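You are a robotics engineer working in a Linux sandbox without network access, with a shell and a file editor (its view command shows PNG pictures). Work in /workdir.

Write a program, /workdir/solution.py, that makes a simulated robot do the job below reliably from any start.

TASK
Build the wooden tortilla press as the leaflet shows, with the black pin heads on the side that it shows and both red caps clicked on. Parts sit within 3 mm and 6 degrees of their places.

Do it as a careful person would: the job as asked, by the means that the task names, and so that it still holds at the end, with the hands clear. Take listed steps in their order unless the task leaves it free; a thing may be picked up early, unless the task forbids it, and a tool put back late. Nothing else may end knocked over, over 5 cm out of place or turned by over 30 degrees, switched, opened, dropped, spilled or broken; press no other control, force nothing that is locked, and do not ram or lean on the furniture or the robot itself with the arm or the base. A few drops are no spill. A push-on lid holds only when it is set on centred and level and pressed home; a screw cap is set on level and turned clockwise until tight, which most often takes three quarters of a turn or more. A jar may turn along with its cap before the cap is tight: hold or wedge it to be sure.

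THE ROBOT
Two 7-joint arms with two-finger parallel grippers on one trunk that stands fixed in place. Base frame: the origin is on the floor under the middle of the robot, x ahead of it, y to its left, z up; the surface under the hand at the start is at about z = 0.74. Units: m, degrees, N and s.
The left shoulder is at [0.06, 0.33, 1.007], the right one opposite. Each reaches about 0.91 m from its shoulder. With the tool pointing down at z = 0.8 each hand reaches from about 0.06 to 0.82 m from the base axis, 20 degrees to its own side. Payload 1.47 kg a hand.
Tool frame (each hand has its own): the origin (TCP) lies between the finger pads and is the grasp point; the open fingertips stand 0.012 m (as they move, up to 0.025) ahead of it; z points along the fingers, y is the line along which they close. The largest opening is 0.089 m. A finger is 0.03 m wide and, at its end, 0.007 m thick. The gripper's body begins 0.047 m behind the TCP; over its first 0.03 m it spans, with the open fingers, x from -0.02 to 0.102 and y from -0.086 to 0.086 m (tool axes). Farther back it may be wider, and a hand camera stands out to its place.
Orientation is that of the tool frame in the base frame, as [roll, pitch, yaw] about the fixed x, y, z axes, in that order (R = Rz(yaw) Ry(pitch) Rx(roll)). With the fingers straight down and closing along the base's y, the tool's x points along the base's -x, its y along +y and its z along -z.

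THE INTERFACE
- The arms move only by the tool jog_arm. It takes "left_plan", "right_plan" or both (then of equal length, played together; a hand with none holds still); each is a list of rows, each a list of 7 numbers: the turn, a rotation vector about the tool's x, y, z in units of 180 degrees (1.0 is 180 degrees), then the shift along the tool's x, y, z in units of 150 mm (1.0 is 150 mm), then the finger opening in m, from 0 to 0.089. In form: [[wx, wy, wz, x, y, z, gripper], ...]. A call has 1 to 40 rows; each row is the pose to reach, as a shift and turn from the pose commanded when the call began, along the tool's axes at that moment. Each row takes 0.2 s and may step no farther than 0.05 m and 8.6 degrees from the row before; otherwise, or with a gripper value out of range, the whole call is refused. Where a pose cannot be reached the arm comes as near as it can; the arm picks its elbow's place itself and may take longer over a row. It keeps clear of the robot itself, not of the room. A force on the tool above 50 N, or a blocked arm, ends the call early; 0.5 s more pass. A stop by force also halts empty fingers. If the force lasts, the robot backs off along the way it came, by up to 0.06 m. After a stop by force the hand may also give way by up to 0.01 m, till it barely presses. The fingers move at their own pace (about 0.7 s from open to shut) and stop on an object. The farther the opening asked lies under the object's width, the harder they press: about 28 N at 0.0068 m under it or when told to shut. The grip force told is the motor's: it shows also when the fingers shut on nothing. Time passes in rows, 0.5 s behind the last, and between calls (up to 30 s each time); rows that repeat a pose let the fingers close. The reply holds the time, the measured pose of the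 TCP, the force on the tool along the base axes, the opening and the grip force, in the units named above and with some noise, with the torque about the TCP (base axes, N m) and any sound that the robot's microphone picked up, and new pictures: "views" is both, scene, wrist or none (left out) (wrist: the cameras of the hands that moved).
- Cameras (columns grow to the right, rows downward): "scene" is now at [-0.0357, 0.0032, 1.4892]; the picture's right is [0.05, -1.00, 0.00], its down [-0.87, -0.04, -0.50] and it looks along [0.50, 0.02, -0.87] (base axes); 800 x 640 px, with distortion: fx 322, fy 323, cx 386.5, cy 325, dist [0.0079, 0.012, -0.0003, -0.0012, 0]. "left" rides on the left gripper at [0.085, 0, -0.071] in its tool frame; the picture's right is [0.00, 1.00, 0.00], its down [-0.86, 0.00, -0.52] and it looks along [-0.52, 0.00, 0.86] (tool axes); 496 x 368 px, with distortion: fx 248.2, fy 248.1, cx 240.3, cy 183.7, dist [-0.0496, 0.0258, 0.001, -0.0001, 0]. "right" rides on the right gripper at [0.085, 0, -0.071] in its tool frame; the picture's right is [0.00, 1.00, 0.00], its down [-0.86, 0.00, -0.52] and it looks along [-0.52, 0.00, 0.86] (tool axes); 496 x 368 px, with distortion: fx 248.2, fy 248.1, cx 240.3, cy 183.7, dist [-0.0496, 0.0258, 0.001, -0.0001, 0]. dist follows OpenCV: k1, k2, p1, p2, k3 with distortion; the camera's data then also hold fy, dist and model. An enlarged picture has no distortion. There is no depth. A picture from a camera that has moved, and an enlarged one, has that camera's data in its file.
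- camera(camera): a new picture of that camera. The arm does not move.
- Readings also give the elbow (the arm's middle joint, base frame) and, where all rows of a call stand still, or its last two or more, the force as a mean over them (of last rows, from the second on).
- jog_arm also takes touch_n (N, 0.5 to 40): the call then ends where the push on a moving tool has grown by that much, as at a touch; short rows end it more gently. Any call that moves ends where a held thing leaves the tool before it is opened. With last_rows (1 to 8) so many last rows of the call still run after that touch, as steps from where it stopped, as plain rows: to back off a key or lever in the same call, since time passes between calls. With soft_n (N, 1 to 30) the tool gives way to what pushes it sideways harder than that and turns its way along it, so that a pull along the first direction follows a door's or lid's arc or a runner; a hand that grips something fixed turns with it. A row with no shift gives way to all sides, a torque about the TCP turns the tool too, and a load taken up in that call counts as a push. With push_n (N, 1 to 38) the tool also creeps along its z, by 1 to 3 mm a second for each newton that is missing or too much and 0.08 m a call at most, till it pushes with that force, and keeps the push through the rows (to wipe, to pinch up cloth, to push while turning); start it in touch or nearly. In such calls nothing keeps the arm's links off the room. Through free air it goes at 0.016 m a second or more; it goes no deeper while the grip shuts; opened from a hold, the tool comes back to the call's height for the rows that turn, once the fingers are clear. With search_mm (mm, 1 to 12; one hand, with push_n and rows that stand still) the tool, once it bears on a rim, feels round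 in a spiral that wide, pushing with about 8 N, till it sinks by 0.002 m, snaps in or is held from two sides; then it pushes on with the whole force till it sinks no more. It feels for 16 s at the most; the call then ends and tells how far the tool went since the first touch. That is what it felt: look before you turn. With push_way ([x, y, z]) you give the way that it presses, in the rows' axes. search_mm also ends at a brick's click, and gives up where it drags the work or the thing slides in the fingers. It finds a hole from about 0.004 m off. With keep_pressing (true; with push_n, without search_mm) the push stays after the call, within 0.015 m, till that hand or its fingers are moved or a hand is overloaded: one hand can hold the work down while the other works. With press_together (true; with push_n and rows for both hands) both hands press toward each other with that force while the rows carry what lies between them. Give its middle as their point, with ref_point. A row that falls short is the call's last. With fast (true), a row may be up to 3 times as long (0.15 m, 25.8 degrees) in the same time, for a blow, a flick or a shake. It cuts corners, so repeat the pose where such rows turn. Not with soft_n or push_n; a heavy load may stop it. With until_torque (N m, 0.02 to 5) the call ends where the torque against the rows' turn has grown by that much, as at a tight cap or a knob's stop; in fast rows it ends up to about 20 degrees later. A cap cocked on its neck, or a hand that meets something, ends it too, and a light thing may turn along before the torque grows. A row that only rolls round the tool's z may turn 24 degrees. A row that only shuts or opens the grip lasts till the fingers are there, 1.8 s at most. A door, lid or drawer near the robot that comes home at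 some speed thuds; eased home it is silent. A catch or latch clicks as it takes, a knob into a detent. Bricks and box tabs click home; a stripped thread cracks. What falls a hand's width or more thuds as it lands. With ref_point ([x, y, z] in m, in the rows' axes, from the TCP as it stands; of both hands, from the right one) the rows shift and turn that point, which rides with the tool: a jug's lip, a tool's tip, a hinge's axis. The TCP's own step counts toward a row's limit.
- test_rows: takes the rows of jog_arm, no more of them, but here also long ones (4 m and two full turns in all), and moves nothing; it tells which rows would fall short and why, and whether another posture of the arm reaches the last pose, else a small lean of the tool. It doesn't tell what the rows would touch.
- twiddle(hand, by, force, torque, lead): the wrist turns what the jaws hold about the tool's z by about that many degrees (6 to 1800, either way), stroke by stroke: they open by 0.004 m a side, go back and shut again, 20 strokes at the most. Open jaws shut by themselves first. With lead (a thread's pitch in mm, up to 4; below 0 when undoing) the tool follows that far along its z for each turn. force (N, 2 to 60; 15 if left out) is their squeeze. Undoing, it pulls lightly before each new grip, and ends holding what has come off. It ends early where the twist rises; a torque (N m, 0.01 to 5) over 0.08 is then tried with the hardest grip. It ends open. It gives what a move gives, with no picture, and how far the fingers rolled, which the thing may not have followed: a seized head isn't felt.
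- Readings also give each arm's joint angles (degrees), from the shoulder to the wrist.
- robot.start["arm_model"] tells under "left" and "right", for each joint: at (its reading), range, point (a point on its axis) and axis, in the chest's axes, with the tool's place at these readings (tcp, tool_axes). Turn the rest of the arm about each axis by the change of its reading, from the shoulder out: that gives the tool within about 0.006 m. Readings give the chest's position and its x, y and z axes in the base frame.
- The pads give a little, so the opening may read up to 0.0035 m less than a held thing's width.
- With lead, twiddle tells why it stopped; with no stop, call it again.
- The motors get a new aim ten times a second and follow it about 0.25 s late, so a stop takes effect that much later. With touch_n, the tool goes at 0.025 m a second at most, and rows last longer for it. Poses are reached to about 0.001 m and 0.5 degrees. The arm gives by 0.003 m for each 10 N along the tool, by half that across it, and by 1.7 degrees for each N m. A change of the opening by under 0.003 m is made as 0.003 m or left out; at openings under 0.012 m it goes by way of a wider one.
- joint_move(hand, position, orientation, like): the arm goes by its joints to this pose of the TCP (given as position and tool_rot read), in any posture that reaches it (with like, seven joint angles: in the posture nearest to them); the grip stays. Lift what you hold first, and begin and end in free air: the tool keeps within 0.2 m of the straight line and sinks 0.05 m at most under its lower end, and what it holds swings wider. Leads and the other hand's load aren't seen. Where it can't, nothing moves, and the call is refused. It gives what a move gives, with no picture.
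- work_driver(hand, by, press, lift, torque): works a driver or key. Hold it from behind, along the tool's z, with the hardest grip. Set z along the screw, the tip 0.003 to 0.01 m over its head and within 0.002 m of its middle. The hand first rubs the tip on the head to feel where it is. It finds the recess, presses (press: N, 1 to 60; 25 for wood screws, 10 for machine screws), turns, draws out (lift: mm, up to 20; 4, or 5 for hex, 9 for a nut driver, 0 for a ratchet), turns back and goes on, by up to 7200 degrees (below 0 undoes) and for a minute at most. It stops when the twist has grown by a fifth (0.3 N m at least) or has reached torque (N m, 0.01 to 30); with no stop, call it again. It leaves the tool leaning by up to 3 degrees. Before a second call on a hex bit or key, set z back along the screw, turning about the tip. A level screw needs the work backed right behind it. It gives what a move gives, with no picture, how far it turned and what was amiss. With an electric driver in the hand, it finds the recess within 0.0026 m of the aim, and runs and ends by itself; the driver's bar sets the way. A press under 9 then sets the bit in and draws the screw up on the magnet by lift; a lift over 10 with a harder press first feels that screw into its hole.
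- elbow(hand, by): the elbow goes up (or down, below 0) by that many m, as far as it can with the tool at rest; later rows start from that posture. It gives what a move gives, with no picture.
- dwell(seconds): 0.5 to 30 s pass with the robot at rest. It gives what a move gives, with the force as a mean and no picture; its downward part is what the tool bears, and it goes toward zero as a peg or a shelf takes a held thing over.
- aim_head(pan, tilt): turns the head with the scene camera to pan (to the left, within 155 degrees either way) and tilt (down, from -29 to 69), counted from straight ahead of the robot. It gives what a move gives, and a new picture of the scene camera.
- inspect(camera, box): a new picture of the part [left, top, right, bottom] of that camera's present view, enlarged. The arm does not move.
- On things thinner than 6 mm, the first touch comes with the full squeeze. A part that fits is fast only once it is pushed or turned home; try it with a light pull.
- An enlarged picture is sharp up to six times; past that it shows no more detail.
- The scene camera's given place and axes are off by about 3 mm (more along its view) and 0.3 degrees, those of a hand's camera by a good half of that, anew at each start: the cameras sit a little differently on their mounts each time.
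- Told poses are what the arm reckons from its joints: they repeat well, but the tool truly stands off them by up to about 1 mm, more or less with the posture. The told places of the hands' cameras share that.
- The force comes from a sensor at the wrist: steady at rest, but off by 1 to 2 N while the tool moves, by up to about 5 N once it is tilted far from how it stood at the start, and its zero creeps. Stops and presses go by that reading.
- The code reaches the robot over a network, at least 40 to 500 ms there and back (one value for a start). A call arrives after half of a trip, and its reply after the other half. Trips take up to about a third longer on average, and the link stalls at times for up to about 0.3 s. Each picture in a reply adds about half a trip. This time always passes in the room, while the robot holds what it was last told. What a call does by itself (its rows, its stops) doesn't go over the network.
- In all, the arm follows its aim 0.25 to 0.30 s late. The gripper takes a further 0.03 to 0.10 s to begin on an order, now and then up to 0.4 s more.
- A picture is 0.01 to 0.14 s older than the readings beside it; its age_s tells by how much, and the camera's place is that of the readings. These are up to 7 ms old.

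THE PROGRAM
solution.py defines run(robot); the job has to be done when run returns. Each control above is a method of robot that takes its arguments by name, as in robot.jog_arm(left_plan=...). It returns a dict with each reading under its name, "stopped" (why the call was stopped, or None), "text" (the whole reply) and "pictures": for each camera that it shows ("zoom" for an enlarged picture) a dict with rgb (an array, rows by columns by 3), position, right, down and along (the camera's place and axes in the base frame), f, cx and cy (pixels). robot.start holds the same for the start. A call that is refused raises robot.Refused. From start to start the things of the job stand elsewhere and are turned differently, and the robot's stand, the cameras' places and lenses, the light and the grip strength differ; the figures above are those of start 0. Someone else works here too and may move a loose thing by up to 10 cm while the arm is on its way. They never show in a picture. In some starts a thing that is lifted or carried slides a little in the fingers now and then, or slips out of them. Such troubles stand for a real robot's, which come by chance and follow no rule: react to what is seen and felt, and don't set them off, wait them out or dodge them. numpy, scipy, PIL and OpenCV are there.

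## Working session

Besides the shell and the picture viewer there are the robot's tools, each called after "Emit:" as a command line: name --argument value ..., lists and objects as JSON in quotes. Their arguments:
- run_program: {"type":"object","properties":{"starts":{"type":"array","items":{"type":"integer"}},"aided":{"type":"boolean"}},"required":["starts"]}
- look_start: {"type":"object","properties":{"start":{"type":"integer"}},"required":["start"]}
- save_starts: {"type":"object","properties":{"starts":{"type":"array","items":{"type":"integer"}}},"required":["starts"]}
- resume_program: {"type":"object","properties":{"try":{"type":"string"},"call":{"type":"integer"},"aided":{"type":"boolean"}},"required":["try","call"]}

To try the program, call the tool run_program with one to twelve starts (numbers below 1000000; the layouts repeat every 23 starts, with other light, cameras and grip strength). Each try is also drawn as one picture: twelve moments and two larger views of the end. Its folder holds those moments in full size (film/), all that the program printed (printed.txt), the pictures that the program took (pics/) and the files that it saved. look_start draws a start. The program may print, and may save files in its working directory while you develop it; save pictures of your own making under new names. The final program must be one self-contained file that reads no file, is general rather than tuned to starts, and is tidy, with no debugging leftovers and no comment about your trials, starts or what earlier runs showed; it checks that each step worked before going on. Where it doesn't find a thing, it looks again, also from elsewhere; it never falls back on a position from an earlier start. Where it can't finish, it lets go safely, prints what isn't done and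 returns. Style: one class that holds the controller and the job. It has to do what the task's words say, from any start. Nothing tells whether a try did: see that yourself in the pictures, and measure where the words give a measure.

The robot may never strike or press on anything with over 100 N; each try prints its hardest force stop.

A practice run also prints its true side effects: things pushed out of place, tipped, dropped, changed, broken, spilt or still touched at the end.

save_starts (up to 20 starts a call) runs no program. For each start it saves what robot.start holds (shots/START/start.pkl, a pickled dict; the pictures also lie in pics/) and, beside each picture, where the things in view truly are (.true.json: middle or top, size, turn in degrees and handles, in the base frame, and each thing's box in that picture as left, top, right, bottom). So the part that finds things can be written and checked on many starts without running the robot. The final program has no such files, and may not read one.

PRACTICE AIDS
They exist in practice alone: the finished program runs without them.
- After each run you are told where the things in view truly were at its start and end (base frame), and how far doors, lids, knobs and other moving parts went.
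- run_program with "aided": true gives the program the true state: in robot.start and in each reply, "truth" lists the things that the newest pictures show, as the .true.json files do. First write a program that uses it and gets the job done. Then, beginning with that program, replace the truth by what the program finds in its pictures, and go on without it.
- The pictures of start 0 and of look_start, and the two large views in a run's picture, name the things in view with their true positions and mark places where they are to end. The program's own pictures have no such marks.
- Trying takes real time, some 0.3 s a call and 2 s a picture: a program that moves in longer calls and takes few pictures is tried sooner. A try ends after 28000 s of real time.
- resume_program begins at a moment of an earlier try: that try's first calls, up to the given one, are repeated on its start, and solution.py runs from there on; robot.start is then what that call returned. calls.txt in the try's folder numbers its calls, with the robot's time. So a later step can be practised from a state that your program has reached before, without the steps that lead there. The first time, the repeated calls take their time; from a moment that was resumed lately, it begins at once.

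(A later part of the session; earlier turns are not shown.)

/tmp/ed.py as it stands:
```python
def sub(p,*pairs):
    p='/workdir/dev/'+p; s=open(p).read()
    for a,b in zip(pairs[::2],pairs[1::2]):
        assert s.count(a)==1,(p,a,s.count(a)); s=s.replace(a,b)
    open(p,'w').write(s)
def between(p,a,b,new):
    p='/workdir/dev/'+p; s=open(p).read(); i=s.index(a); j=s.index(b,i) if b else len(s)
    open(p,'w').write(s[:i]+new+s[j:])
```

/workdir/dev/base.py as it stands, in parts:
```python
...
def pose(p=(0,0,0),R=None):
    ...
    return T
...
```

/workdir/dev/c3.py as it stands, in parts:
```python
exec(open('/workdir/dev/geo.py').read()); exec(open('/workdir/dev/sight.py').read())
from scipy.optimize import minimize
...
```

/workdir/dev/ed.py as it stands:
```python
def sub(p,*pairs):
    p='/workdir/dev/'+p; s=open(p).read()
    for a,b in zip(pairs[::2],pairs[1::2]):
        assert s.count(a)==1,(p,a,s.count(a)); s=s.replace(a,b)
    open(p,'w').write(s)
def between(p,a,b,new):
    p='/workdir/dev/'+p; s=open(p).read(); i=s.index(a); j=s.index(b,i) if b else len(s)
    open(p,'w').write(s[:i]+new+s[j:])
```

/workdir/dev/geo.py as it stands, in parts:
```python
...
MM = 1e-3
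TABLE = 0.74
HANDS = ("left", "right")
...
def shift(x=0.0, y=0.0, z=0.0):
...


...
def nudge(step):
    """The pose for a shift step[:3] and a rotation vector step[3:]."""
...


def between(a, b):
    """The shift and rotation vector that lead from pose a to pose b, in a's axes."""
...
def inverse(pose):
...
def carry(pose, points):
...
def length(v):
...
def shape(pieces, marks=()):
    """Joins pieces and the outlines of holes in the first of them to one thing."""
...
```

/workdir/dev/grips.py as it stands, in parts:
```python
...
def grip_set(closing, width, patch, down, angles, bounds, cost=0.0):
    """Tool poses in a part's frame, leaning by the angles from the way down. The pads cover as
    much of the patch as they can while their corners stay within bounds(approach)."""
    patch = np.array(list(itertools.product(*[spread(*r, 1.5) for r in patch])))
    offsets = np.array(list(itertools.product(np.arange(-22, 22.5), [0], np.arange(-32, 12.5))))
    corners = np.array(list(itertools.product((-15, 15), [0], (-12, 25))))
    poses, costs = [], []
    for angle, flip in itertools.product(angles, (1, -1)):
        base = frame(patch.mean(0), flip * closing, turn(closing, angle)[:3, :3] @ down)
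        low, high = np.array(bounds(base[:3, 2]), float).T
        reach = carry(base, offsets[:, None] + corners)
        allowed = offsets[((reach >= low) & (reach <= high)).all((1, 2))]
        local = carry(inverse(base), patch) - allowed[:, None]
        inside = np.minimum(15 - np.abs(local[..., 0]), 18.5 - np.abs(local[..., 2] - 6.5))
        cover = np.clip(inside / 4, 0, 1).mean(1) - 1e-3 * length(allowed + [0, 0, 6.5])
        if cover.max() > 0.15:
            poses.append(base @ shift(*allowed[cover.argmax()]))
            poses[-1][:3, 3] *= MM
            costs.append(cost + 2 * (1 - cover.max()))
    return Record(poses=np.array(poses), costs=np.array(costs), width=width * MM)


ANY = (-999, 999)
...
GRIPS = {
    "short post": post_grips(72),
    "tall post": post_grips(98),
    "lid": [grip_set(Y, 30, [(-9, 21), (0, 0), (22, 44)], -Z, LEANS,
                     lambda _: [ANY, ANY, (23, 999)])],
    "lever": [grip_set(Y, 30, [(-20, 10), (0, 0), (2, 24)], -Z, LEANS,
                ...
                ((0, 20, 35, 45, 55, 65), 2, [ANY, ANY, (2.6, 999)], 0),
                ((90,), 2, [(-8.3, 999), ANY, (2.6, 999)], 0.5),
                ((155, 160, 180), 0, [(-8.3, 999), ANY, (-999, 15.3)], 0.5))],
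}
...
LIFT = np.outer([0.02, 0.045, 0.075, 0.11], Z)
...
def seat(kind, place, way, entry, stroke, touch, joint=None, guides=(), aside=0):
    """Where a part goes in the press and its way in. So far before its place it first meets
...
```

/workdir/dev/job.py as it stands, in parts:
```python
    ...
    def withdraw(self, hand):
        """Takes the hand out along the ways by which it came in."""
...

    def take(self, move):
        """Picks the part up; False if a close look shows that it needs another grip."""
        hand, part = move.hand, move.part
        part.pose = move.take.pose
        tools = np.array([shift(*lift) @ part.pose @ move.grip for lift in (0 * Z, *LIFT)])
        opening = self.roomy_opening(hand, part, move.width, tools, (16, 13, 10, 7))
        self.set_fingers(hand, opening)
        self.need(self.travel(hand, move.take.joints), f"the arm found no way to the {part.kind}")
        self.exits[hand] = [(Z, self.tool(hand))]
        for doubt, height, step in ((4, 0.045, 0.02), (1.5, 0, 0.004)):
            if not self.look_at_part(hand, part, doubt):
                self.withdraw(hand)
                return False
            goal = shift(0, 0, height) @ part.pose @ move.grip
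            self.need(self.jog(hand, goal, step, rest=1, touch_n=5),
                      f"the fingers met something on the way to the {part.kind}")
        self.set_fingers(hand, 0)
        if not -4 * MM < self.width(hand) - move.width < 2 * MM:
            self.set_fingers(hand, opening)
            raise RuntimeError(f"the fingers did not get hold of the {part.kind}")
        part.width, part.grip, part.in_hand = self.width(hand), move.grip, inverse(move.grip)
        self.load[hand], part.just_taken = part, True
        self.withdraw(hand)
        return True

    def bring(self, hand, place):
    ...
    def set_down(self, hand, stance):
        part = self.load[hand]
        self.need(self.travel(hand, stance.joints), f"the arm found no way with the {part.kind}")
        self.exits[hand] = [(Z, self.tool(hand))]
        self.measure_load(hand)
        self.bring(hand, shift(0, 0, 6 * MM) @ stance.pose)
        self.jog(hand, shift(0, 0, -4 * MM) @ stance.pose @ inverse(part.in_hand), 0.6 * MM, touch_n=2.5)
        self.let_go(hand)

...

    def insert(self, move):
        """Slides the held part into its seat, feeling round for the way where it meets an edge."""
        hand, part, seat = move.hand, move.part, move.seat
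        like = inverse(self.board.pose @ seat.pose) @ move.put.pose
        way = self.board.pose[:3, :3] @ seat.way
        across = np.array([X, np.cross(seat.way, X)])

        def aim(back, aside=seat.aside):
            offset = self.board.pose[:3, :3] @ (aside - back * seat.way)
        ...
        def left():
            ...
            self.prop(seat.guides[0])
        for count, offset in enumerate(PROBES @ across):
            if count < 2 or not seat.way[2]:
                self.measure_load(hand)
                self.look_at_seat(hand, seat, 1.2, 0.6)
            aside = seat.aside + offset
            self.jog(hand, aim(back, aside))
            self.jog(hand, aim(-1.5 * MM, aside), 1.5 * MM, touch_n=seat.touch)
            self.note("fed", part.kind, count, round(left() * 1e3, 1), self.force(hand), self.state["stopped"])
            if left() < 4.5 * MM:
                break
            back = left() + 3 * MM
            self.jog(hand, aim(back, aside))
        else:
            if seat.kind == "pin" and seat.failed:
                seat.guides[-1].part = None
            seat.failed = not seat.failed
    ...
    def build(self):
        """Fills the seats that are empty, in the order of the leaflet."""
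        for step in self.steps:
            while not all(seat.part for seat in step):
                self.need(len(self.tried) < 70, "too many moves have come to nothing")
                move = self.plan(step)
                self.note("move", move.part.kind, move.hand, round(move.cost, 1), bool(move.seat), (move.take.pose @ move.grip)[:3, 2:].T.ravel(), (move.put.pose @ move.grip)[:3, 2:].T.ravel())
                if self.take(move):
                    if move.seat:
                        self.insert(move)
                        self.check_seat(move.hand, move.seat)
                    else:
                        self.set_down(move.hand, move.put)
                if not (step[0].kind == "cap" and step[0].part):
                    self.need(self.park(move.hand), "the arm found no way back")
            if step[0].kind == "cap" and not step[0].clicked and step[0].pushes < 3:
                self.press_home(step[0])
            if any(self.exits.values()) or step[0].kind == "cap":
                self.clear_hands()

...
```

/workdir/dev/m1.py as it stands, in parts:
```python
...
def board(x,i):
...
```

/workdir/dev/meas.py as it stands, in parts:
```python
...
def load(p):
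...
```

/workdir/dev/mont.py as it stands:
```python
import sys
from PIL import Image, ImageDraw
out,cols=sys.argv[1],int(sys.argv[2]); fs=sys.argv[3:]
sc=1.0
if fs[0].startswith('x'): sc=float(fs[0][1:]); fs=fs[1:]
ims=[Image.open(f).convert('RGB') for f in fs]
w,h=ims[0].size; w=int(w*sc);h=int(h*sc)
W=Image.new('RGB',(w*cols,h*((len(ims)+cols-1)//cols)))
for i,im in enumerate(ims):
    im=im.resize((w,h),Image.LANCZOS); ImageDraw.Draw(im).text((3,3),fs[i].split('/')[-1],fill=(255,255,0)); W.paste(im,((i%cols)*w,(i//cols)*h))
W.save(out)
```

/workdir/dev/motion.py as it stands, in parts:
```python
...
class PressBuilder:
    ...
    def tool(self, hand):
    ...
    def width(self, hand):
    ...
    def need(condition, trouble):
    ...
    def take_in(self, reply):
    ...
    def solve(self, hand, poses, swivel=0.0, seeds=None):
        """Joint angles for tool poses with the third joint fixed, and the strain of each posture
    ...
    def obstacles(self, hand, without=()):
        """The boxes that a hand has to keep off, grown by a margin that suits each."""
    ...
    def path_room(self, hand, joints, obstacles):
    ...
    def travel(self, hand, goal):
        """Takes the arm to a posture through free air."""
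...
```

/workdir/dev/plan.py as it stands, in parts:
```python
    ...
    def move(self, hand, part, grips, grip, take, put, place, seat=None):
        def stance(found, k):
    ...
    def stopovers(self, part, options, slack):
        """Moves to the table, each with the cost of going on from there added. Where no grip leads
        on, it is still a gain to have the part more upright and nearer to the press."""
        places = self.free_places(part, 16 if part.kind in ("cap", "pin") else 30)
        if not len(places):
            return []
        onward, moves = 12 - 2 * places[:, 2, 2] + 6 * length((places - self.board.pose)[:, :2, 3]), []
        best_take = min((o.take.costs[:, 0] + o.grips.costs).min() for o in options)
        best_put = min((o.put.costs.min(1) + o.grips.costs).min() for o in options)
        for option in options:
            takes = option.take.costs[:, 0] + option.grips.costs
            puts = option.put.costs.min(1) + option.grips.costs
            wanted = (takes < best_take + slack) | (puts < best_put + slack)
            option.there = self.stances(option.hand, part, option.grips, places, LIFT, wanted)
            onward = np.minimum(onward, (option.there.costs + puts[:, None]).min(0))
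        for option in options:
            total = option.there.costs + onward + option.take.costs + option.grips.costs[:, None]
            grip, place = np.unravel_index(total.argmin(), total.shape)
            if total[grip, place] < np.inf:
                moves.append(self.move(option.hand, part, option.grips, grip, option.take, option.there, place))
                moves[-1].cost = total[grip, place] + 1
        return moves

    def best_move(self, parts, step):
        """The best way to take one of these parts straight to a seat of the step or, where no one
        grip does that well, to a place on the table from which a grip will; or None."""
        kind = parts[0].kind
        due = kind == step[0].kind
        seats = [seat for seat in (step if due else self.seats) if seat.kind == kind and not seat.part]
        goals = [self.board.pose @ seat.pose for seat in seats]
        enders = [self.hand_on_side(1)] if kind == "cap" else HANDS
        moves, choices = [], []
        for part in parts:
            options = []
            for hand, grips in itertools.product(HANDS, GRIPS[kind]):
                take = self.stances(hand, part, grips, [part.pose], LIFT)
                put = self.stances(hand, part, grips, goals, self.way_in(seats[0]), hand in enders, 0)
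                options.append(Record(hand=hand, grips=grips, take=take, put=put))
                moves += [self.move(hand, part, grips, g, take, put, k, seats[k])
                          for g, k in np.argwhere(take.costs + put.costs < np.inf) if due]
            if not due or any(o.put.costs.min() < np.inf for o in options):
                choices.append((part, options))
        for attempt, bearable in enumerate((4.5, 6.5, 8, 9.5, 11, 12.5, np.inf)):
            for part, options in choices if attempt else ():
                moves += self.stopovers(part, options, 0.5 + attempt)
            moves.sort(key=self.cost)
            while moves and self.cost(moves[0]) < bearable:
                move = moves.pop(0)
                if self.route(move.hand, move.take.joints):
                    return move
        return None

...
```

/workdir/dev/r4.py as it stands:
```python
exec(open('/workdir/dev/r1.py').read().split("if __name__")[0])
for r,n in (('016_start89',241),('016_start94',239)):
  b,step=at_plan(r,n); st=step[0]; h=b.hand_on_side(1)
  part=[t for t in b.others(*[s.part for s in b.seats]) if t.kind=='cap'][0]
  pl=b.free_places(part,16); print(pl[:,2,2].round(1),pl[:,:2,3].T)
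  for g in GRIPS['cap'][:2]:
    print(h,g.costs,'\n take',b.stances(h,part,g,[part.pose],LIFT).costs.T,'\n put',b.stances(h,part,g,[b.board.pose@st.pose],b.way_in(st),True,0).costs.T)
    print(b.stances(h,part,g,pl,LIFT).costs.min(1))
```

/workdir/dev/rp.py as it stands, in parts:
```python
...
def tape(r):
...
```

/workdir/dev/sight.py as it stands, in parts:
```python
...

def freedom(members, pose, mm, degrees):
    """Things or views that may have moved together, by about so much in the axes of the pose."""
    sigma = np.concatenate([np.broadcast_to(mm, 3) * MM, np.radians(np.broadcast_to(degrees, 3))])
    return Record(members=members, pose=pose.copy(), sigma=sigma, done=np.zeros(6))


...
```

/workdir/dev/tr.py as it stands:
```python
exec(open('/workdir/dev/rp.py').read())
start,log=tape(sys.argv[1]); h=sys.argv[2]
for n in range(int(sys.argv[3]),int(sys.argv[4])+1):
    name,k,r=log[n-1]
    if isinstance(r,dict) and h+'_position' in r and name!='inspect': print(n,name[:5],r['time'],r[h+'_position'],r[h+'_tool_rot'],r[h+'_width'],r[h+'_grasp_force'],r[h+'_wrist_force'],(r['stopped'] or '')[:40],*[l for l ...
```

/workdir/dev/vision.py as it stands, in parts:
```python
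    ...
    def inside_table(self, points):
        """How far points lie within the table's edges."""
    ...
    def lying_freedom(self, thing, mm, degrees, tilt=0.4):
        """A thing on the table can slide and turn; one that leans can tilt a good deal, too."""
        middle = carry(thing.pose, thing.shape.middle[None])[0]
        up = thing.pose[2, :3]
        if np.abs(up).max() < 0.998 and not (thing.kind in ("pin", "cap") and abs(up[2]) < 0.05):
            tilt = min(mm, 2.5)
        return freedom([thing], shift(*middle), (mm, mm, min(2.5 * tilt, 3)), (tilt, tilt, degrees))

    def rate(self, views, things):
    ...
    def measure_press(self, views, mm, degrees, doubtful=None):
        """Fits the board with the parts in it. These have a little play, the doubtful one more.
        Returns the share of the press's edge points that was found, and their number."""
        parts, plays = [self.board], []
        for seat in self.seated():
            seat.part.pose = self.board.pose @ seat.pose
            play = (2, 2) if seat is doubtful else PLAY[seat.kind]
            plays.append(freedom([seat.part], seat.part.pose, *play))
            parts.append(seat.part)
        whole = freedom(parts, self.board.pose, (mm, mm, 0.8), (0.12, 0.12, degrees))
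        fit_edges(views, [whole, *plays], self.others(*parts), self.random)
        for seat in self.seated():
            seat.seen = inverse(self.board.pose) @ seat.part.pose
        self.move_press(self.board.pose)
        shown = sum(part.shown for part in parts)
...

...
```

```bash
cd /workdir/runs/016_start83; python3 ../../dev/mont.py /workdir/pics/m.png 3 v086_load.jpg v087_press.jpg v095_load.jpg v096_press.jpg v151_load.jpg v179_press.jpg; cd ../../dev; python3 tr.py 016_start83 left 88 104; ./lg 016_start83 178 192
```

```text
88 jog_a 208.4 [0.3098, -0.0459, 0.8685] [-179.5, 0.1, -91.1] 0.034 28.2 [-0.1, 0.1, -0.4] 
89 jog_a 210.0 [0.3098, -0.046, 0.8535] [180.0, 0.0, -91.1] 0.034 27.8 [0.1, -0.1, -0.4] 
92 jog_a 213.0 [0.3096, -0.046, 0.8556] [-179.9, 0.5, -91.1] 0.034 27.4 [0.1, -0.2, -0.5] 
93 jog_a 215.5 [0.3099, -0.0457, 0.8477] [180.0, 0.6, -91.1] 0.034 28.0 [-0.3, 0.7, 0.3] stopped in row 8 (left hand): the force 
94 jog_a 216.7 [0.3101, -0.047, 0.8505] [-179.5, 0.1, -91.1] 0.034 27.6 [-0.3, 0.4, -0.5] 
97 jog_a 219.8 [0.3091, -0.0457, 0.8504] [-180.0, 0.1, -91.1] 0.034 28.1 [-0.1, 0.4, -0.5] 
98 jog_a 221.8 [0.3095, -0.0461, 0.8487] [-180.0, 0.1, -91.1] 0.034 27.7 [0.0, 0.0, -0.4] stopped in row 5 (left hand): the force 
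99 jog_a 223.0 [0.3103, -0.047, 0.8516] [-179.5, 0.1, -91.1] 0.034 28.2 [-0.3, 0.1, -0.5] 
100 jog_a 224.2 [0.3094, -0.0468, 0.8515] [-180.0, 0.1, -91.1] 0.034 27.9 [-0.1, 0.0, -0.7] 
101 jog_a 226.1 [0.3097, -0.0472, 0.8484] [-180.0, 0.1, -91.1] 0.034 27.5 [-0.4, 0.2, -0.3] stopped in row 5 (left hand): the force 
102 jog_a 227.3 [0.3094, -0.0479, 0.8515] [-180.0, 0.1, -91.1] 0.034 28.2 [-0.1, 0.3, -0.6] 
103 jog_a 228.6 [0.3093, -0.0445, 0.851] [-179.5, 0.2, -91.1] 0.034 28.4 [-0.3, 0.1, -0.4] 
104 jog_a 230.7 [0.3098, -0.0447, 0.8473] [-179.5, 0.2, -91.1] 0.034 28.0 [-0.2, 0.5, 0.3] stopped in row 6 (left hand): the force 
178 load tall post [0.53 0.46 0.4] [-0.7 1.0 0.6 | 0.7 0.2 0]
179 press 0.92 [1.1 0.6 -0.1 | 0 0 0.1] [boa:46:0.92]
182 load tall post [0.58 0.5 0.44] [-0.4 1.5 0.9 | 0.8 0.3 0]
183 press 0.93 [0.1 0.1 0 | 0 0 0] [boa:28:0.93]
185 fed tall post 0 -1.2 [0.3 1. 0. ] None
189 press 0.87 [-0.3 -0.1 -0.2 | 0 0 0.2] [boa:18:0.91 tal:107:0.87]
189 seated tall post 0.87 107 [0 -0.1 -1.1 | 0.6 0.1 -0.1]
191 move tall post right 0.3 True [ 0.005 -0.001 -1. 0.638 -0.164 0.823] [ 0.003 -0.011 -1. 0.311 0.004 0.825]
```

View /workdir/pics/m.png

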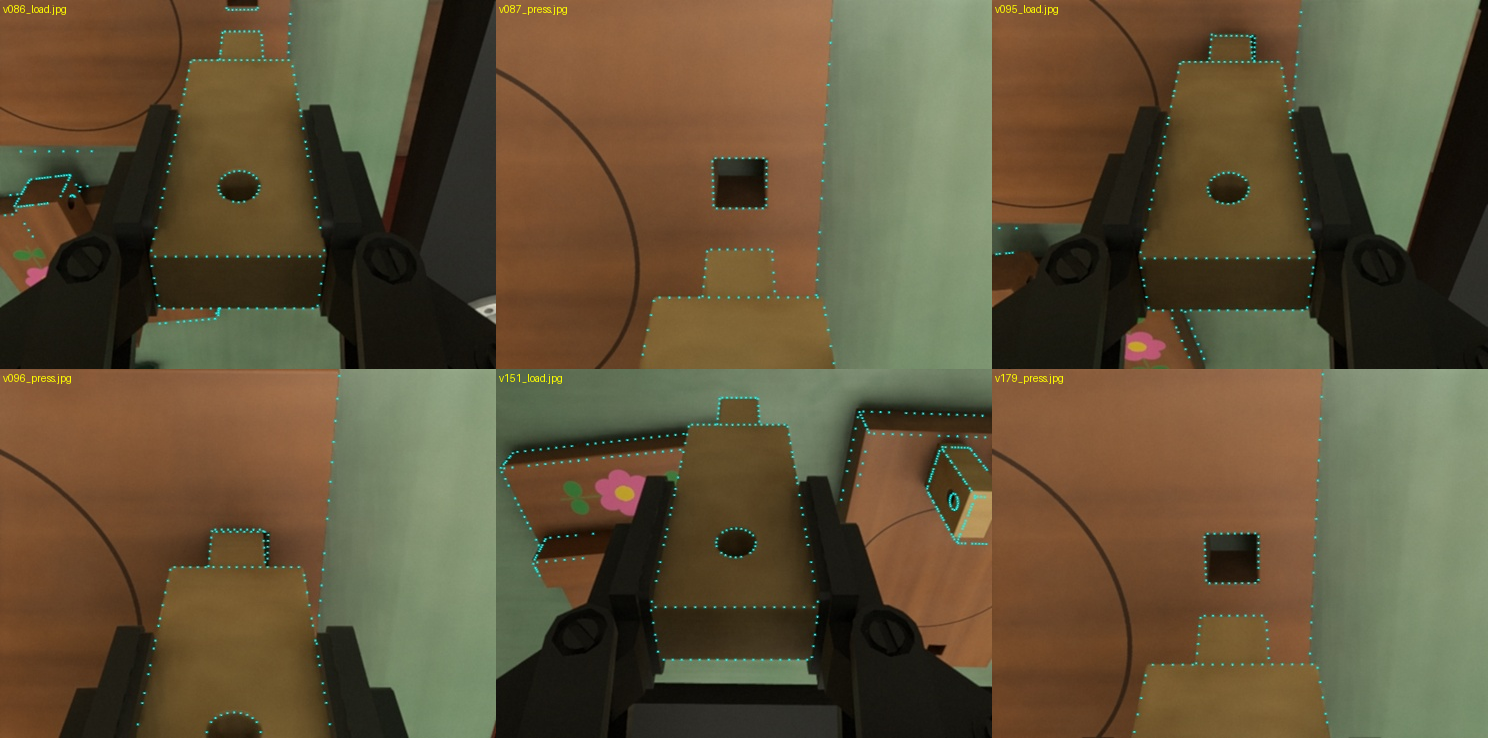

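```bash
cd /workdir/dev; grep -h " fed " ../runs/01[3-6]*/log.txt | awk '{k=$3; if($4=="post"){c=$5;l=$6}else{c=$4;l=$5}; if(l>4.5||c>0) print k,c,l}' | tr '\n' ';'; echo; grep -h " fed " ../runs/01[3-6]*/log.txt | awk '{k=$3; if($4=="post"){c=$5;l=$6}else{c=$4;l=$5}; if(c==0) n[k]++; if(c==0&&l<4.5) g[k]++} END{for(k in n) print k,n[k],g[k]}'; python3 - <<'E'
exec(open('/workdir/dev/rp.py').read())
start,log=tape('016_start83')
for n in range(92,147):
    name,k,r=log[n-1]
    if name=='jog_arm' and 'touch_n' in k:
        R=Rotation.from_euler('xyz',r['left_tool_rot'],True).as_matrix()
        tip=np.array(r['left_position'])+R[:,2]*.083
        print(n,(tip*1e3).round(1),r['left_wrist_force'],r['left_ft_torque'])
print(log[92][2]['text'][:700])
for n in (184,185):
    r=log[n-1][2]; R=Rotation.from_euler('xyz',r['left_tool_rot'],True).as_matrix(); print(n,((np.array(r['left_position'])+R[:,2]*.083)*1e3).round(1))
E
```

```text
short 0 21.4;short 1 21.6;short 2 -0.9;short 0 21.5;short 1 21.8;short 2 -0.8;pin 0 57.6;pin 1 -1.3;short 0 22.4;short 1 22.2;short 2 23.9;short 3 -0.3;tall 0 20.7;tall 1 -1.2;cap 0 8.8;cap 1 7.7;cap 2 4.2;short 0 21.8;short 1 21.7;short 2 -0.2;short 0 21.0;short 1 21.6;short 2 21.6;short 3 22.1;short 4 21.3;short 5 21.6;short 6 21.5;short 7 21.7;short 8 21.6;short 9 21.7;short 10 21.6;short 11 22.2;short 12 21.5;short 13 21.7;short 14 21.3;short 15 21.7;short 16 21.5;short 17 22.3;short 0 21.5;short 1 -0.6;lever 0 29.4;lever 1 28.7;lever 2 27.2;lever 3 27.0;lever 4 0.5;short 0 20.7;short 1 20.6;short 2 21.1;short 3 21.0;short 4 20.9;short 5 21.4;short 6 20.8;short 7 21.0;short 8 21.0;short 9 20.7;short 10 21.5;short 11 21.0;short 12 20.4;short 13 20.6;short 14 20.4;short 15 21.2;short 16 21.2;short 17 20.1;tall 0 21.3;tall 1 -1.4;lever 0 29.5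;lever 1 0.3;pin 0 58.2;pin 1 56.7;pin 2 -0.9;tall 0 21.3;tall 1 -1.0;lid 0 27.2;lid 1 26.3;lid 2 -1.4;pin 0 77.2;pin 1 77.9;pin 2 77.8;pin 3 75.7;pin 4 77.0;pin 5 -1.0;pin 0 77.8;pin 1 78.7;pin 2 78.2;pin 3 0.6;pin 0 26.7;pin 1 -1.5;short 0 21.7;short 1 -0.2;short 0 22.0;short 1 22.3;short 2 -0.1;short 0 21.6;short 1 22.1;short 2 -0.5;short 0 22.2;short 1 21.9;short 2 23.1;short 3 21.7;short 4 22.6;short 5 21.9;short 6 22.0;short 7 -0.4;short 0 26.0;short 1 23.2;short 2 0.8;tall 0 19.8;tall 1 20.9;tall 2 20.6;tall 3 19.5;tall 4 20.6;tall 5 20.6;tall 6 20.4;tall 7 19.2;tall 8 20.6;tall 9 19.8;tall 10 20.6;tall 11 18.7;tall 12 20.5;tall 13 20.6;tall 14 20.5;tall 15 19.7;tall 16 20.5;tall 17 20.3;tall 0 13.5;tall 1 3.9;pin 0 27.3;pin 1 28.2;pin 2 0.2;pin 0 78.7;pin 1 79.6;pin 2 78.5;pin 3 78.0;pin 4 77.2;pin 5 77.0;pin 6 76.8;pin 7 59.5;pin 8 58.4;pin 9 -0.9;tall 0 21.4;tall 1 -0.6;lid 0 25.5;lid 1 26.4;lid 2 -0.4;short 0 21.6;short 1 -1.1;short 0 21.2;short 1 21.7;short 2 21.6;short 3 21.9;short 4 22.7;short 5 -1.1;tall 0 22.1;tall 1 -0.2;tall 0 22.7;tall 1 22.2;tall 2 22.5;tall 3 0.6;lever 0 26.8;lever 1 0.5;short 0 21.5;short 1 -0.4;lid 0 4.6;lid 1 3.9;pin 0 57.1;pin 1 26.5;pin 2 -0.8;
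cap 29 28
tall 44 36
lid 19 16
short 46 31
pin 35 27
lever 16 13
93 [309.9 -44.8 764.7] [-0.3, 0.7, 0.3] [0.06, 0.01, 0.02]
98 [309.5 -46.  765.7] [0.0, 0.0, -0.4] [-0.01, -0.01, 0.02]
101 [309.7 -47.1 765.4] [-0.4, 0.2, -0.3] [-0.04, -0.07, 0.02]
104 [310.5 -44.4 764.3] [-0.2, 0.5, 0.3] [-0.01, -0.01, 0.02]
107 [310.1 -45.9 765.4] [0.0, 0.3, -0.3] [-0.06, -0.01, 0.02]
110 [308.4 -46.6 765.4] [-0.3, 0.3, 0.2] [-0.04, -0.03, 0.03]
113 [311.6 -47.1 765.2] [-0.2, 0.2, 0.0] [-0.07, -0.03, 0.03]
116 [309.4 -44.3 764. ] [0.0, 0.5, 0.0] [-0.01, -0.02, 0.02]
119 [309.4 -48.  765.4] [-0.2, 0.0, -0.2] [0.0, -0.03, 0.03]
122 [311.  -45.  764.6] [-0.3, 0.4, -0.4] [-0.03, 0.03, 0.02]
125 [310.3 -48.8 765.4] [0.2, 0.5, -0.3] [-0.09, 0.02, 0.02]
128 [310.5 -44.1 763.5] [-0.1, 0.5, -0.5] [-0.07, 0.02, 0.02]
131 [312.1 -46.  765.3] [0.1, 0.4, 0.3] [-0.04, 0.03, 0.03]
134 [307.8 -46.2 765.4] [0.0, 0.7, 0.2] [-0.05, 0.02, 0.02]
137 [311.8 -48.4 765.3] [0.0, 0.7, 0.2] [-0.09, 0.0, 0.02]
140 [308.9 -45.1 764.5] [0.4, 0.7, -0.3] [-0.08, -0.01, 0.02]
143 [308.7 -48.1 765.3] [0.0, 0.5, 0.3] [-0.06, 0.02, 0.02]
146 [311.9 -45.  765.1] [0.1, 0.4, 0.4] [-0.04, 0.02, 0.02]
time: 215.5
left_position: [0.3099, -0.0457, 0.8477]
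left_tool_rot: [180.0, 0.6, -91.1]
left_wrist_force: [-0.3, 0.7, 0.3]
left_ft_torque: [0.06, 0.01, 0.02]
left_width: 0.034
left_grasp_force: 28.0
left_joint angles: [54.1, 6.7, 2.4, 130.1, -0.9, 43.7, -33.9]
left_elbow: [0.1088, 0.2591, 1.2921]
right_position: [0.2908, -0.4497, 1.15]
right_tool_rot: [180.0, -0.1, 90.0]
right_wrist_force: [0.2, 0.0, -0.1]
right_ft_torque: [0.0, 0.04, 0.0]
right_width: 0.03
right_grasp_force: 0.0
right_joint angles: [-25.4, -38.8, -1.2, 120.0, -0.7, 98.8, -116.4]
right_elbow: [-0.069, -0.2699, 1.2681]
left joints allow a turn about the tool's z of: [140.0, -210.0]
chest position: [0.0001, -0.0001, 1.007]
che
184 [309.9 -43.4 768.6]
185 [309.7 -44.4 740.4]
```

```bash
cd /workdir; cat > solution.py <<'E'
def run(robot):
    def show(r): print({k:r[k] for k in ('time','left_position','left_tool_rot','left_wrist_force','left_width','stopped')}, r['text'].split('chest axes')[-1][60:600])
    show(robot.start)
    show(robot.jog_arm(left_plan=[[0,0,0,0,0,0,0]]*4, push_n=4, search_mm=4, push_way=[0,0,1]))
    show(robot.jog_arm(left_plan=[[0,0,0,0,0,0,0]]*2, views='wrist'))
E
```

```text
(no output)
```

Emit:
resume_program --try "016_start83" --call 98

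```text
start 83: the program ran to its end; ended at 230 s after 2 calls; force stops 0; side effects: tp post1 is still touched; picture: runs/017_start83/film.png
truly, at the start (base frame, m): press board middle [0.41, -0.021, 0.754], turned -91.0 degrees; short hinge post middle [0.613, -0.363, 0.776], turned 50.0 degrees; short hinge post middle [0.249, -0.197, 0.776], turned -139.0 degrees; tall lever post middle [0.639, -0.162, 0.789], turned -126.0 degrees; tall lever post middle [0.569, -0.02, 0.789], turned -175.0 degrees; painted press lid middle [0.432, 0.188, 0.762], turned -172.0 degrees; press lever middle [0.533, 0.446, 0.752], turned 112.0 degrees; steel pin middle [0.449, -0.309, 0.756], turned -180.0 degrees; steel pin middle [0.509, -0.309, 0.756], turned -180.0 degrees; red end cap middle [0.31, -0.319, 0.749], turned 114.0 degrees; red end cap middle [0.671, -0.238, 0.749], turned -178.0 degrees; pin rest middle [0.479, -0.305, 0.748], turned -90.0 degrees; parts block middle [0.43, -0.17, 0.753], turned -90.0 degrees; leaflet middle [0.741, 0.11, 0.873], turned -92.0 degrees
truly, at the end (base frame, m): press board middle [0.41, -0.022, 0.754], turned -91.0 degrees; short hinge post middle [0.511, 0.001, 0.78], turned 89.0 degrees; tall lever post middle [0.639, -0.162, 0.789], turned -126.0 degrees; tall lever post middle [0.309, -0.045, 0.793], turned -91.0 degrees; painted press lid middle [0.432, 0.188, 0.762], turned -172.0 degrees; press lever middle [0.533, 0.446, 0.752], turned 112.0 degrees; steel pin middle [0.449, -0.309, 0.756], turned -180.0 degrees; steel pin middle [0.509, -0.309, 0.756], turned -180.0 degrees; red end cap middle [0.31, -0.319, 0.749], turned 114.0 degrees; red end cap middle [0.671, -0.238, 0.749], turned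 -178.0 degrees; parts block middle [0.43, -0.17, 0.753], turned -90.0 degrees; pin rest middle [0.479, -0.305, 0.748], turned -90.0 degrees
{'time': 221.8, 'left_position': [0.3093, -0.0463, 0.8483], 'left_tool_rot': [-180.0, 0.1, -91.1], 'left_wrist_force': [0.0, 0.0, -0.4], 'left_width': 0.034, 'stopped': "stopped in row 5 (left hand): the force on the tool changed by as much as was asked; the commanded pose now lies on the row's line, as far along as the tool got"} an, tilt: [0.1, 52.9]
stopped in row 5 (left hand): the force on the tool changed by as much as was asked; the commanded pose now lies on the row's line, as far along as the tool got
{'time': 228.4, 'left_position': [0.3098, -0.0441, 0.8246], 'left_tool_rot': [179.7, 0.2, -91.2], 'left_wrist_force': [0.0, 0.1, 0.4], 'left_width': 0.034, 'stopped': 'stopped in row 4 (left hand): it sank and bears again, or is held from two sides; the commanded pose is now the measured one'} an, tilt: [0.1, 52.9]
stopped in row 4 (left hand): it sank and bears again, or is held from two sides; the commanded pose is now the measured one
{'time': 229.8, 'left_position': [0.3099, -0.0441, 0.8246], 'left_tool_rot': [179.7, 0.3, -91.2], 'left_wrist_force': [-0.1, -0.1, 0.2], 'left_width': 0.034, 'stopped': None} an, tilt: [0.1, 52.9]
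```

```bash
cd /workdir/dev; ./mk; cat > z1.py <<'E'
exec(open('/workdir/dev/rp.py').read())
for d in sorted(glob.glob('/workdir/runs/01[56]_*')):
    r=os.path.basename(d); L=[l.split() for l in open(d+'/log.txt')]
    snaps=pickle.load(open(d+'/snaps.pkl','rb')); out=[]
    def snap(n): return Record(**pickle.loads([s for s in snaps if s[0]<=n][-1][2]))
    start,log=tape(r)
    for i,l in enumerate(L):
        if l[1]=='fed' and l[3]=='post' and l[4]=='0':
            s=snap(int(l[0])); h=[h for h in HANDS if s.load[h]][0]; p=s.load[h]
            k=max(j for j in range(i) if L[j][1]=='part'); n=int(L[k][0]); s2=snap(n)
            dz=float(' '.join(L[k]).split('[')[-1].split()[2])
            cur=[t for t in s2.things if t.kind==p.kind]; T=Record(state=s2.state); tp=np.array(s2.state[h+'_position'])
            t=min(cur,key=lambda t:length(t.pose[:2,3]-tp[:2]))
            dl=between(inverse(p.grip),p.in_hand)[2]*1e3
            out.append(f"{h[0]} p{(t.pose[2,3]-.74)*1e3+dz:+.1f} l{dl:+.1f} b{(s.board.pose[2,3]-.74)*1e3:+.1f} ={l[5]}")
    print(r[4:],' | '.join(out))
E
python3 z1.py
```

```text
built
start70 l p-1.4 l-2.3 b-1.1 =3.5 | l p-1.9 l-0.0 b-1.2 =-0.1 | l p-1.3 l-6.7 b-1.4 =0.1 | l p-1.3 l-2.6 b-1.8 =0.7
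start71 l p-0.5 l-0.1 b-0.2 =0.0 | r p-1.1 l-0.3 b-0.5 =21.7 | l p-1.0 l+0.4 b-0.7 =-0.3 | l p-0.9 l+0.0 b-0.7 =-0.5
start72 r p-1.5 l+0.2 b-1.2 =22.0 | r p-1.4 l-0.6 b-1.1 =21.6 | r p-1.6 l-0.4 b-1.5 =0.2 | r p+7.5 l-3.7 b-0.2 =-1.4
start76 r p-1.0 l-0.4 b-0.7 =-0.0 | l p-1.5 l-0.2 b-0.7 =-0.8 | r p-1.0 l+0.1 b-0.8 =0.2 | l p-1.3 l-0.6 b-1.0 =-0.6
start77 r p-0.8 l-0.1 b-0.6 =-0.5 | l p-1.2 l+0.1 b-0.8 =22.2 | r p-0.6 l+0.0 b-0.9 =0.4 | r p-1.0 l-0.2 b-0.9 =-0.0
start80 l p-1.0 l-0.2 b-1.0 =-0.6 | r p-1.4 l+0.4 b-1.6 =0.5 | r p-1.3 l-0.0 b-1.8 =-0.1 | r p-1.6 l-0.1 b-1.8 =0.3
start82 l p-0.8 l-0.2 b-1.1 =0.1 | l p-1.3 l+0.1 b-1.3 =-0.1 | l p-1.0 l-20.6 b-1.1 =0.1 | l p-0.9 l-0.3 b-1.1 =0.4
start83 l p+0.1 l+0.2 b-0.5 =0.2 | r p+3.0 l+0.6 b+1.3 =26.0 | l p-0.2 l-0.4 b+3.6 =19.8 | l p-0.5 l+0.9 b+1.1 =-1.2 | r p+3.7 l-29.2 b+1.1 =13.5
start88 l p-0.1 l-0.1 b-0.1 =0.5 | l p-0.1 l+0.3 b-0.1 =-0.0 | l p-0.1 l+0.5 b+0.1 =-0.3 | l p-0.3 l+0.2 b+0.2 =21.4
start89 r p-1.0 l-0.9 b-0.8 =21.6 | r p-1.1 l-0.7 b-1.2 =21.2 | l p-0.9 l-0.4 b-1.2 =22.1 | r p-1.1 l-0.1 b-1.2 =0.4
start91 l p-0.6 l-0.1 b-0.4 =-0.7 | r p-1.2 l+0.3 b-0.2 =-0.5 | l p-0.8 l+0.7 b-0.6 =22.7 | l p-0.9 l-0.2 b-1.0 =0.1
start94 l p-1.4 l+0.4 b-0.8 =21.5 | r p+1.7 l+1.2 b-0.6 =2.5 | l p-1.1 l-0.1 b+0.5 =-0.2 | l p-1.6 l-0.3 b-0.2 =-0.4
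```

```bash
cd /workdir/dev; cat > /tmp/e.py <<'E'
from ed import *
sub('grips.py','''                ((90,), 2, [(-8.3, 999), ANY, (2.6, 999)], 0.5),
''','''                ((65, 69, 73), 2, [(-10, 999), ANY, (2.6, 999)], 0),
                ((16, 20, 90), 2, [(-8.3, 999), ANY, (2.6, 999)], 0.5),
''','cover.max() > 0.15','cover.max() > 0.06')
E
python3 /tmp/e.py; sed -i 's/GRIPS\[.cap.\]\[:2\]/GRIPS["cap"][:3]/' r4.py; python3 r4.py | grep -v "^\[\[\? *[-01]\.\|^ \[" ; python3 -c "
exec(open('/workdir/dev/rp.py').read())
for k in ('pin','short post'):
  for g in GRIPS[k]: print(k,g.costs[::2])"
```

```text
[-1.  1.  0.  1.  0.  1.  0.  0.  0.  1.  1.  1.  0.  1.  0. -1.] [[ 0.695  0.601  0.716  0.772  0.788  0.705  0.594  0.777  0.426  0.499  0.456  0.792  0.413  0.677  0.749  0.516]
left [0.564 0.564 0.705 0.705 0.653 0.653 0.599 0.599 0.653 0.653 0.693 0.693] 
 take [[0.561 0.561 0.641 0.941 0.805 1.596 1.023   inf 1.261   inf 1.597   inf]] 
 put [[inf inf inf inf inf inf inf inf inf inf inf inf]]
left [1.448 1.448 1.056 1.056] 
 take [[1.889   inf   inf   inf]] 
 put [[1.116 0.781 0.824 0.613]]
left [2.023 2.023 2.197 2.197 1.066 1.066] 
 take [[0.477 0.653 0.546 0.845   inf   inf]] 
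 put [[  inf 1.928   inf 1.794 0.423 0.423]]
right [0.564 0.564 0.705 0.705 0.653 0.653 0.599 0.599 0.653 0.653 0.693 0.693] 
 take [[0.001 0.001 0.097 0.395 0.3   1.09  0.496 1.991 0.742   inf 1.043   inf]] 
 put [[inf inf inf inf inf inf inf inf inf inf inf inf]]
right [1.448 1.448 1.056 1.056] 
 take [[1.182   inf   inf   inf]] 
 put [[1.124 0.793 0.845 0.641]]
right [2.023 2.023 2.197 2.197 1.066 1.066] 
 take [[0.062 0.238 0.097 0.395   inf   inf]] 
 put [[  inf 1.723   inf 1.605 0.423 0.423]]
pin [0.56  0.556 1.345]
pin [1.066 2.006]
pin [2.071]
short post [0.514 0.619 0.703 0.71 ]
short post [0.063 0.197 0.329 0.359]
short post [1.271 1.242 1.264 1.273 1.571 1.457 1.219]
short post [0.801 0.808 0.862 0.91  2.166 1.922 1.536]
short post [2.854 3.561 3.663 2.753]
short post [2.451 3.105 3.039]
short post [2.363 2.885]
short post [2.694 3.41 ]
short post [3.126]
short post [3.699]
```

```bash
cd /workdir/dev; cat > /tmp/e.py <<'E'
from ed import *
sub('grips.py','((65, 69, 73), 2,','((65, 69), 2,')
sub('sight.py','''def freedom(members, pose, mm, degrees):
    """Things or views that may have moved together, by about so much in the axes of the pose."""
    sigma = np.concatenate([np.broadcast_to(mm, 3) * MM, np.radians(np.broadcast_to(degrees, 3))])
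    return Record(members=members, pose=pose.copy(), sigma=sigma, done=np.zeros(6))
''','''def freedom(members, pose, mm, degrees, risen=0.0):
    """Things or views that may have moved together, by about so much in the axes of the pose. They
    are taken to stand too high by what they have risen."""
    sigma = np.concatenate([np.broadcast_to(mm, 3) * MM, np.radians(np.broadcast_to(degrees, 3))])
    return Record(members=members, pose=pose.copy(), sigma=sigma, done=np.eye(6)[2] * risen / sigma)
''')
sub('vision.py','''        return freedom([thing], shift(*middle), (mm, mm, min(2.5 * tilt, 3)), (tilt, tilt, degrees))
''','''        risen = carry(thing.pose, thing.shape.edge)[:, 2].min() - TABLE
        return freedom([thing], shift(*middle), (mm, mm, min(2 * tilt, 3)), (tilt, tilt, degrees),
                       risen * (risen < 3 * MM and thing.kind not in ("pin", "leaflet")))
''','''        whole = freedom(parts, self.board.pose, (mm, mm, 0.8), (0.12, 0.12, degrees))
''','''        whole = freedom(parts, self.board.pose, (mm, mm, 0.7), (0.12, 0.12, degrees),
                        self.board.pose[2, 3] - TABLE)
''')
sub('plan.py','''        onward, moves = 12 - 2 * places[:, 2, 2] + 6 * length((places - self.board.pose)[:, :2, 3]), []
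''','''        remote = (3 * length((places - self.board.pose)[:, :2, 3])
                  + 2 * np.maximum(1 - self.inside_table(places[:, :3, 3]) / 0.2, 0))
        onward, moves = 12 - 2 * places[:, 2, 2] + remote, []
''','option.there.costs + onward + option.take.costs','option.there.costs + onward + remote + option.take.costs',
'(4.5, 6.5, 8, 9.5, 11, 12.5, np.inf)','(5.5, 7, 8.5, 10, 11.5, 13, np.inf)')
sub('job.py','''        part.width, part.grip, part.in_hand = self.width(hand), move.grip, inverse(move.grip)
        self.load[hand], part.just_taken = part, True
        self.withdraw(hand)
        return True
''','''        part.grip = move.grip @ nudge(between(goal, self.tool(hand)) * [1, 0, 1, 0, 1, 0])
        part.width, part.in_hand = self.width(hand), inverse(part.grip)
        self.load[hand], part.just_taken = part, True
        self.exits[hand] = [(Z, self.carrying_station(hand, self.tool(hand), self.joints(hand)).tool)]
        self.withdraw(hand)
        return True
''','''    def take(self, move):''','''    def carrying_station(self, hand, tool, joints):
        """Where a carry begins or ends, over a tool pose at the table. A cap would roll far after a
        fall, so it is kept as low as there is room for."""
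        tools = np.array([shift(*lift) @ tool for lift in LIFT[1 if self.load[hand].kind == "cap" else -1:]])
        joints, strains = self.solve(hand, tools, seeds=np.tile(joints, (len(tools), 1)))
        roomy = (strains < np.inf) & (self.path_room(hand, joints, self.obstacles(hand)) > 0.018)
        lowest = roomy.argmax() if roomy.any() else -1
        return Record(tool=tools[lowest], joints=joints[lowest])

    def take(self, move):''',
'''        self.need(self.travel(hand, stance.joints), f"the arm found no way with the {part.kind}")
''','''        station = self.carrying_station(hand, stance.pose @ inverse(part.in_hand), stance.joints)
        self.need(self.travel(hand, station.joints), f"the arm found no way with the {part.kind}")
''','''            self.note("fed", part.kind''','''            if "post" in seat.kind and count in (1, 2, 6) and left() > 4.5 * MM:
                self.feel_for_hole(hand, way)
            self.note("fed", part.kind''','''    def insert(self, move):''','''    def feel_for_hole(self, hand, way):
        """Lets a peg that bears on a rim circle till it sinks in."""
        self.take_in(self.robot.jog_arm(
            **{hand + "_plan": [[0.0] * 6 + [self.opening[hand]]] * 4}, push_n=4, search_mm=5,
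            push_way=(way @ self.tool(hand)[:3, :3]).tolist()))

    def insert(self, move):''',
'''            while not all(seat.part for seat in step):
                self.need(len(self.tried) < 70, "too many moves have come to nothing")
''','''            most = len(self.tried) + 3 + 2 * len(step)
            while not all(seat.part for seat in step):
                self.need(len(self.tried) < most, "several moves have come to nothing")
''')
sub('job.py','count in (1, 2, 6)','count in (0, 1, 5)')
E
python3 /tmp/e.py; ./mk; export OMP_NUM_THREADS=1 OPENBLAS_NUM_THREADS=1; (python3 t3.py 0 1 2 3 4 5 6 7 8 9 10 11 > /tmp/a.txt 2>/tmp/a.err &) ; python3 t3.py 12 13 14 15 16 17 18 19 20 21 22 > /tmp/b.txt 2>/tmp/b.err; sleep 30; cat /tmp/a.txt /tmp/b.txt /tmp/a.err /tmp/b.err | sed 's/\[.*\]//'
```

```text
built
0  0 sho:l0.4 sho:r0.5 tal:l0.3 tal:r1.1 lid:r0.8 pin:r1.4 cap:l4.1 p0.1 p0.3 lev:l1.7 pin:r1.7 cap:l3.7 p0.2 p0.3 10.2
1  180 sho:l0.6 sho:l1.7 tal:l1.8 tal:l3.0 lid:l3.0 pin:l1.4 cap:l7.7* cap:r4.4 p0.1 p0.3 lev:r1.7 pin:l1.8 cap:l7.6* cap:r3.7 p0.2 p0.7 12.8
2  -173 sho:l1.4 sho:r4.3 tal:l1.6 tal:l3.6 lid:r0.6 pin:l1.4 cap:l7.4* cap:r4.3 p0.1 p0.2 lev:r1.5 pin:l1.7 cap:l7.0* cap:r3.4 p0.1 p0.3 13.7
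3  -16 sho:r0.2 sho:r0.7 tal:r0.1 tal:r1.7 lid:r0.6 pin:r1.3 cap:l5.2 p0.1 p0.5 lev:l1.5 pin:r1.6 cap:l3.3 p0.2 p0.2 10.5
4  179 sho:r0.2 sho:l0.4 tal:l3.4 tal:l5.9 lid:r3.5* lid:r0.9 pin:l1.5 cap:r7.8 p0.1 p0.2 lev:r2.0 pin:l3.0 cap:l8.2* cap:r3.8 p1.1 p0.9 12.6
5  172 cap:r6.7* sho:l0.3 sho:l0.3 tal:l4.7* tal:l2.0 tal:l7.2* tal:r3.0 lid:r2.7 pin:l1.4 cap:r4.6 p0.1 p0.3 lev:r3.1 pin:l2.7 cap:l7.1* cap:r3.5 p0.5 p0.3 12.7
6  -4 sho:r1.1 sho:r8.0 tal:r0.1 tal:l0.1 lid:l0.8 pin:r2.1 cap:l4.4 p0.1 p0.2 lev:l1.6 pin:r1.9 cap:l3.3 p0.1 p0.3 11.6
7  8 sho:r0.3 sho:l0.5 tal:r0.3 tal:l0.3 lid:l0.8 pin:r1.6 cap:l3.7 p0.1 p0.3 lev:l2.1 pin:r1.7 cap:l3.7 p0.2 p0.4 9.6
8  0 sho:r0.3 sho:l0.6 tal:r0.1 tal:r0.3 lid:l0.6 pin:r1.3 cap:l4.4 p0.1 p0.2 lev:l1.9 pin:r1.5 cap:l6.1 p0.1 p0.3 9.5
9  -177 cap:l7.3* sho:l0.4 sho:l6.1 tal:l0.8 tal:l2.0 lid:r0.6 pin:l1.7 cap:r4.4 p0.1 p0.3 lev:r1.6 pin:l1.7 cap:l6.7* cap:r3.5 p0.1 p0.5 12.1
10  0 tal:r5.9* sho:r0.5 sho:r2.1 tal:r0.1 tal:r0.5 lid:l0.6 pin:r1.5 cap:l4.4 p0.1 p0.2 lev:l1.5 pin:r1.6 cap:l5.8 p0.1 p0.3 10.0
11  2 sho:l0.2 sho:r12.5* sho:r6.0* sho:l0.5 tal:r0.3 tal:r0.6 lid:l0.8 pin:r1.4 cap:l4.0 p0.1 p0.3 lev:r1.9 pin:r1.9 cap:l4.2 p0.2 p0.4 16.6
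12  18 sho:l1.7 sho:l2.3 tal:r0.8 tal:r0.3 lid:l1.2 pin:r1.8 cap:l4.3 p0.6 p0.2 lev:l3.0 pin:r1.6 cap:l4.0 p0.1 p0.3 8.7
13  -174 sho:l1.5 sho:l4.2 tal:l1.9 tal:l2.5 lid:r3.9* lid:l1.6 pin:l1.4 cap:l7.7* cap:r4.5 p0.1 p0.2 lev:r2.3 pin:l1.7 cap:l9.5* cap:r5.9 p0.1 p2.5 15.7
14  -1 sho:l0.8 sho:r1.1 tal:l0.2 tal:r0.3 lid:r0.7 pin:r1.6 cap:l3.9 p0.1 p0.3 lev:l1.7 pin:r2.0 cap:l6.2 p0.2 p0.3 8.4
15  -13 sho:r0.2 sho:r0.6 tal:r0.5 tal:r1.3 lid:l0.7 pin:r1.4 cap:l4.2 p0.1 p0.2 lev:l1.5 pin:r1.6 cap:l6.1 p0.2 p0.3 18.0
16  -2 sho:l0.7 sho:l0.8 tal:r0.1 tal:l0.2 lid:l0.7 pin:r1.6 cap:l4.3 p0.1 p0.2 lev:l1.9 pin:r1.6 cap:r6.9* cap:l3.4 p0.2 p0.3 12.4
17  0 sho:r0.2 sho:l0.4 tal:r0.3 tal:r0.6 lid:l0.8 pin:r1.3 cap:l3.9 p0.1 p0.3 lev:l1.6 pin:r1.6 cap:l3.4 p0.2 p0.4 9.0
18  -13 sho:r0.6 sho:r0.9 tal:l0.1 tal:r0.1 lid:l0.8 pin:r1.3 cap:l4.5 p0.1 p0.2 lev:l1.6 pin:r1.6 cap:l3.7 p0.2 p0.2 10.7
19  -169 sho:l0.8 sho:l3.7 tal:l2.0 tal:l2.5 lid:l1.7 pin:l1.4 cap:l7.8* cap:r4.3 p0.1 p0.2 lev:r2.8 pin:l1.8 cap:l11.6* cap:r7.4 p0.1 p3.8 14.9
20  2 cap:l9.7* sho:r0.7 sho:r0.9 tal:l0.1 tal:r0.1 lid:l0.6 pin:r1.5 cap:l4.3 p0.1 p0.2 lev:l2.4 pin:r1.6 cap:r7.2* cap:l3.4 p0.1 p0.3 10.8
21  12 sho:l0.2 sho:l6.0 tal:l0.2 tal:r0.3 lid:l1.2 pin:r1.7 cap:l4.9 p0.1 p0.3 lev:l1.5 pin:r1.7 cap:l4.5 p0.1 p0.3 9.2
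22  180 sho:l1.2 sho:l7.3 tal:l3.0 tal:l5.3* tal:l2.4 lid:r4.2* lid:r1.7 pin:l1.4 cap:l8.3* cap:r4.4 p0.1 p0.3 lev:r3.0 pin:l1.8 cap:l7.1* cap:r3.7 p0.1 p0.6 16.7
/workdir/dev/t3.py:36: RuntimeWarning: invalid value encountered in arccos
  lean=np.degrees(np.arccos(-(m.put.pose@m.grip)))
```

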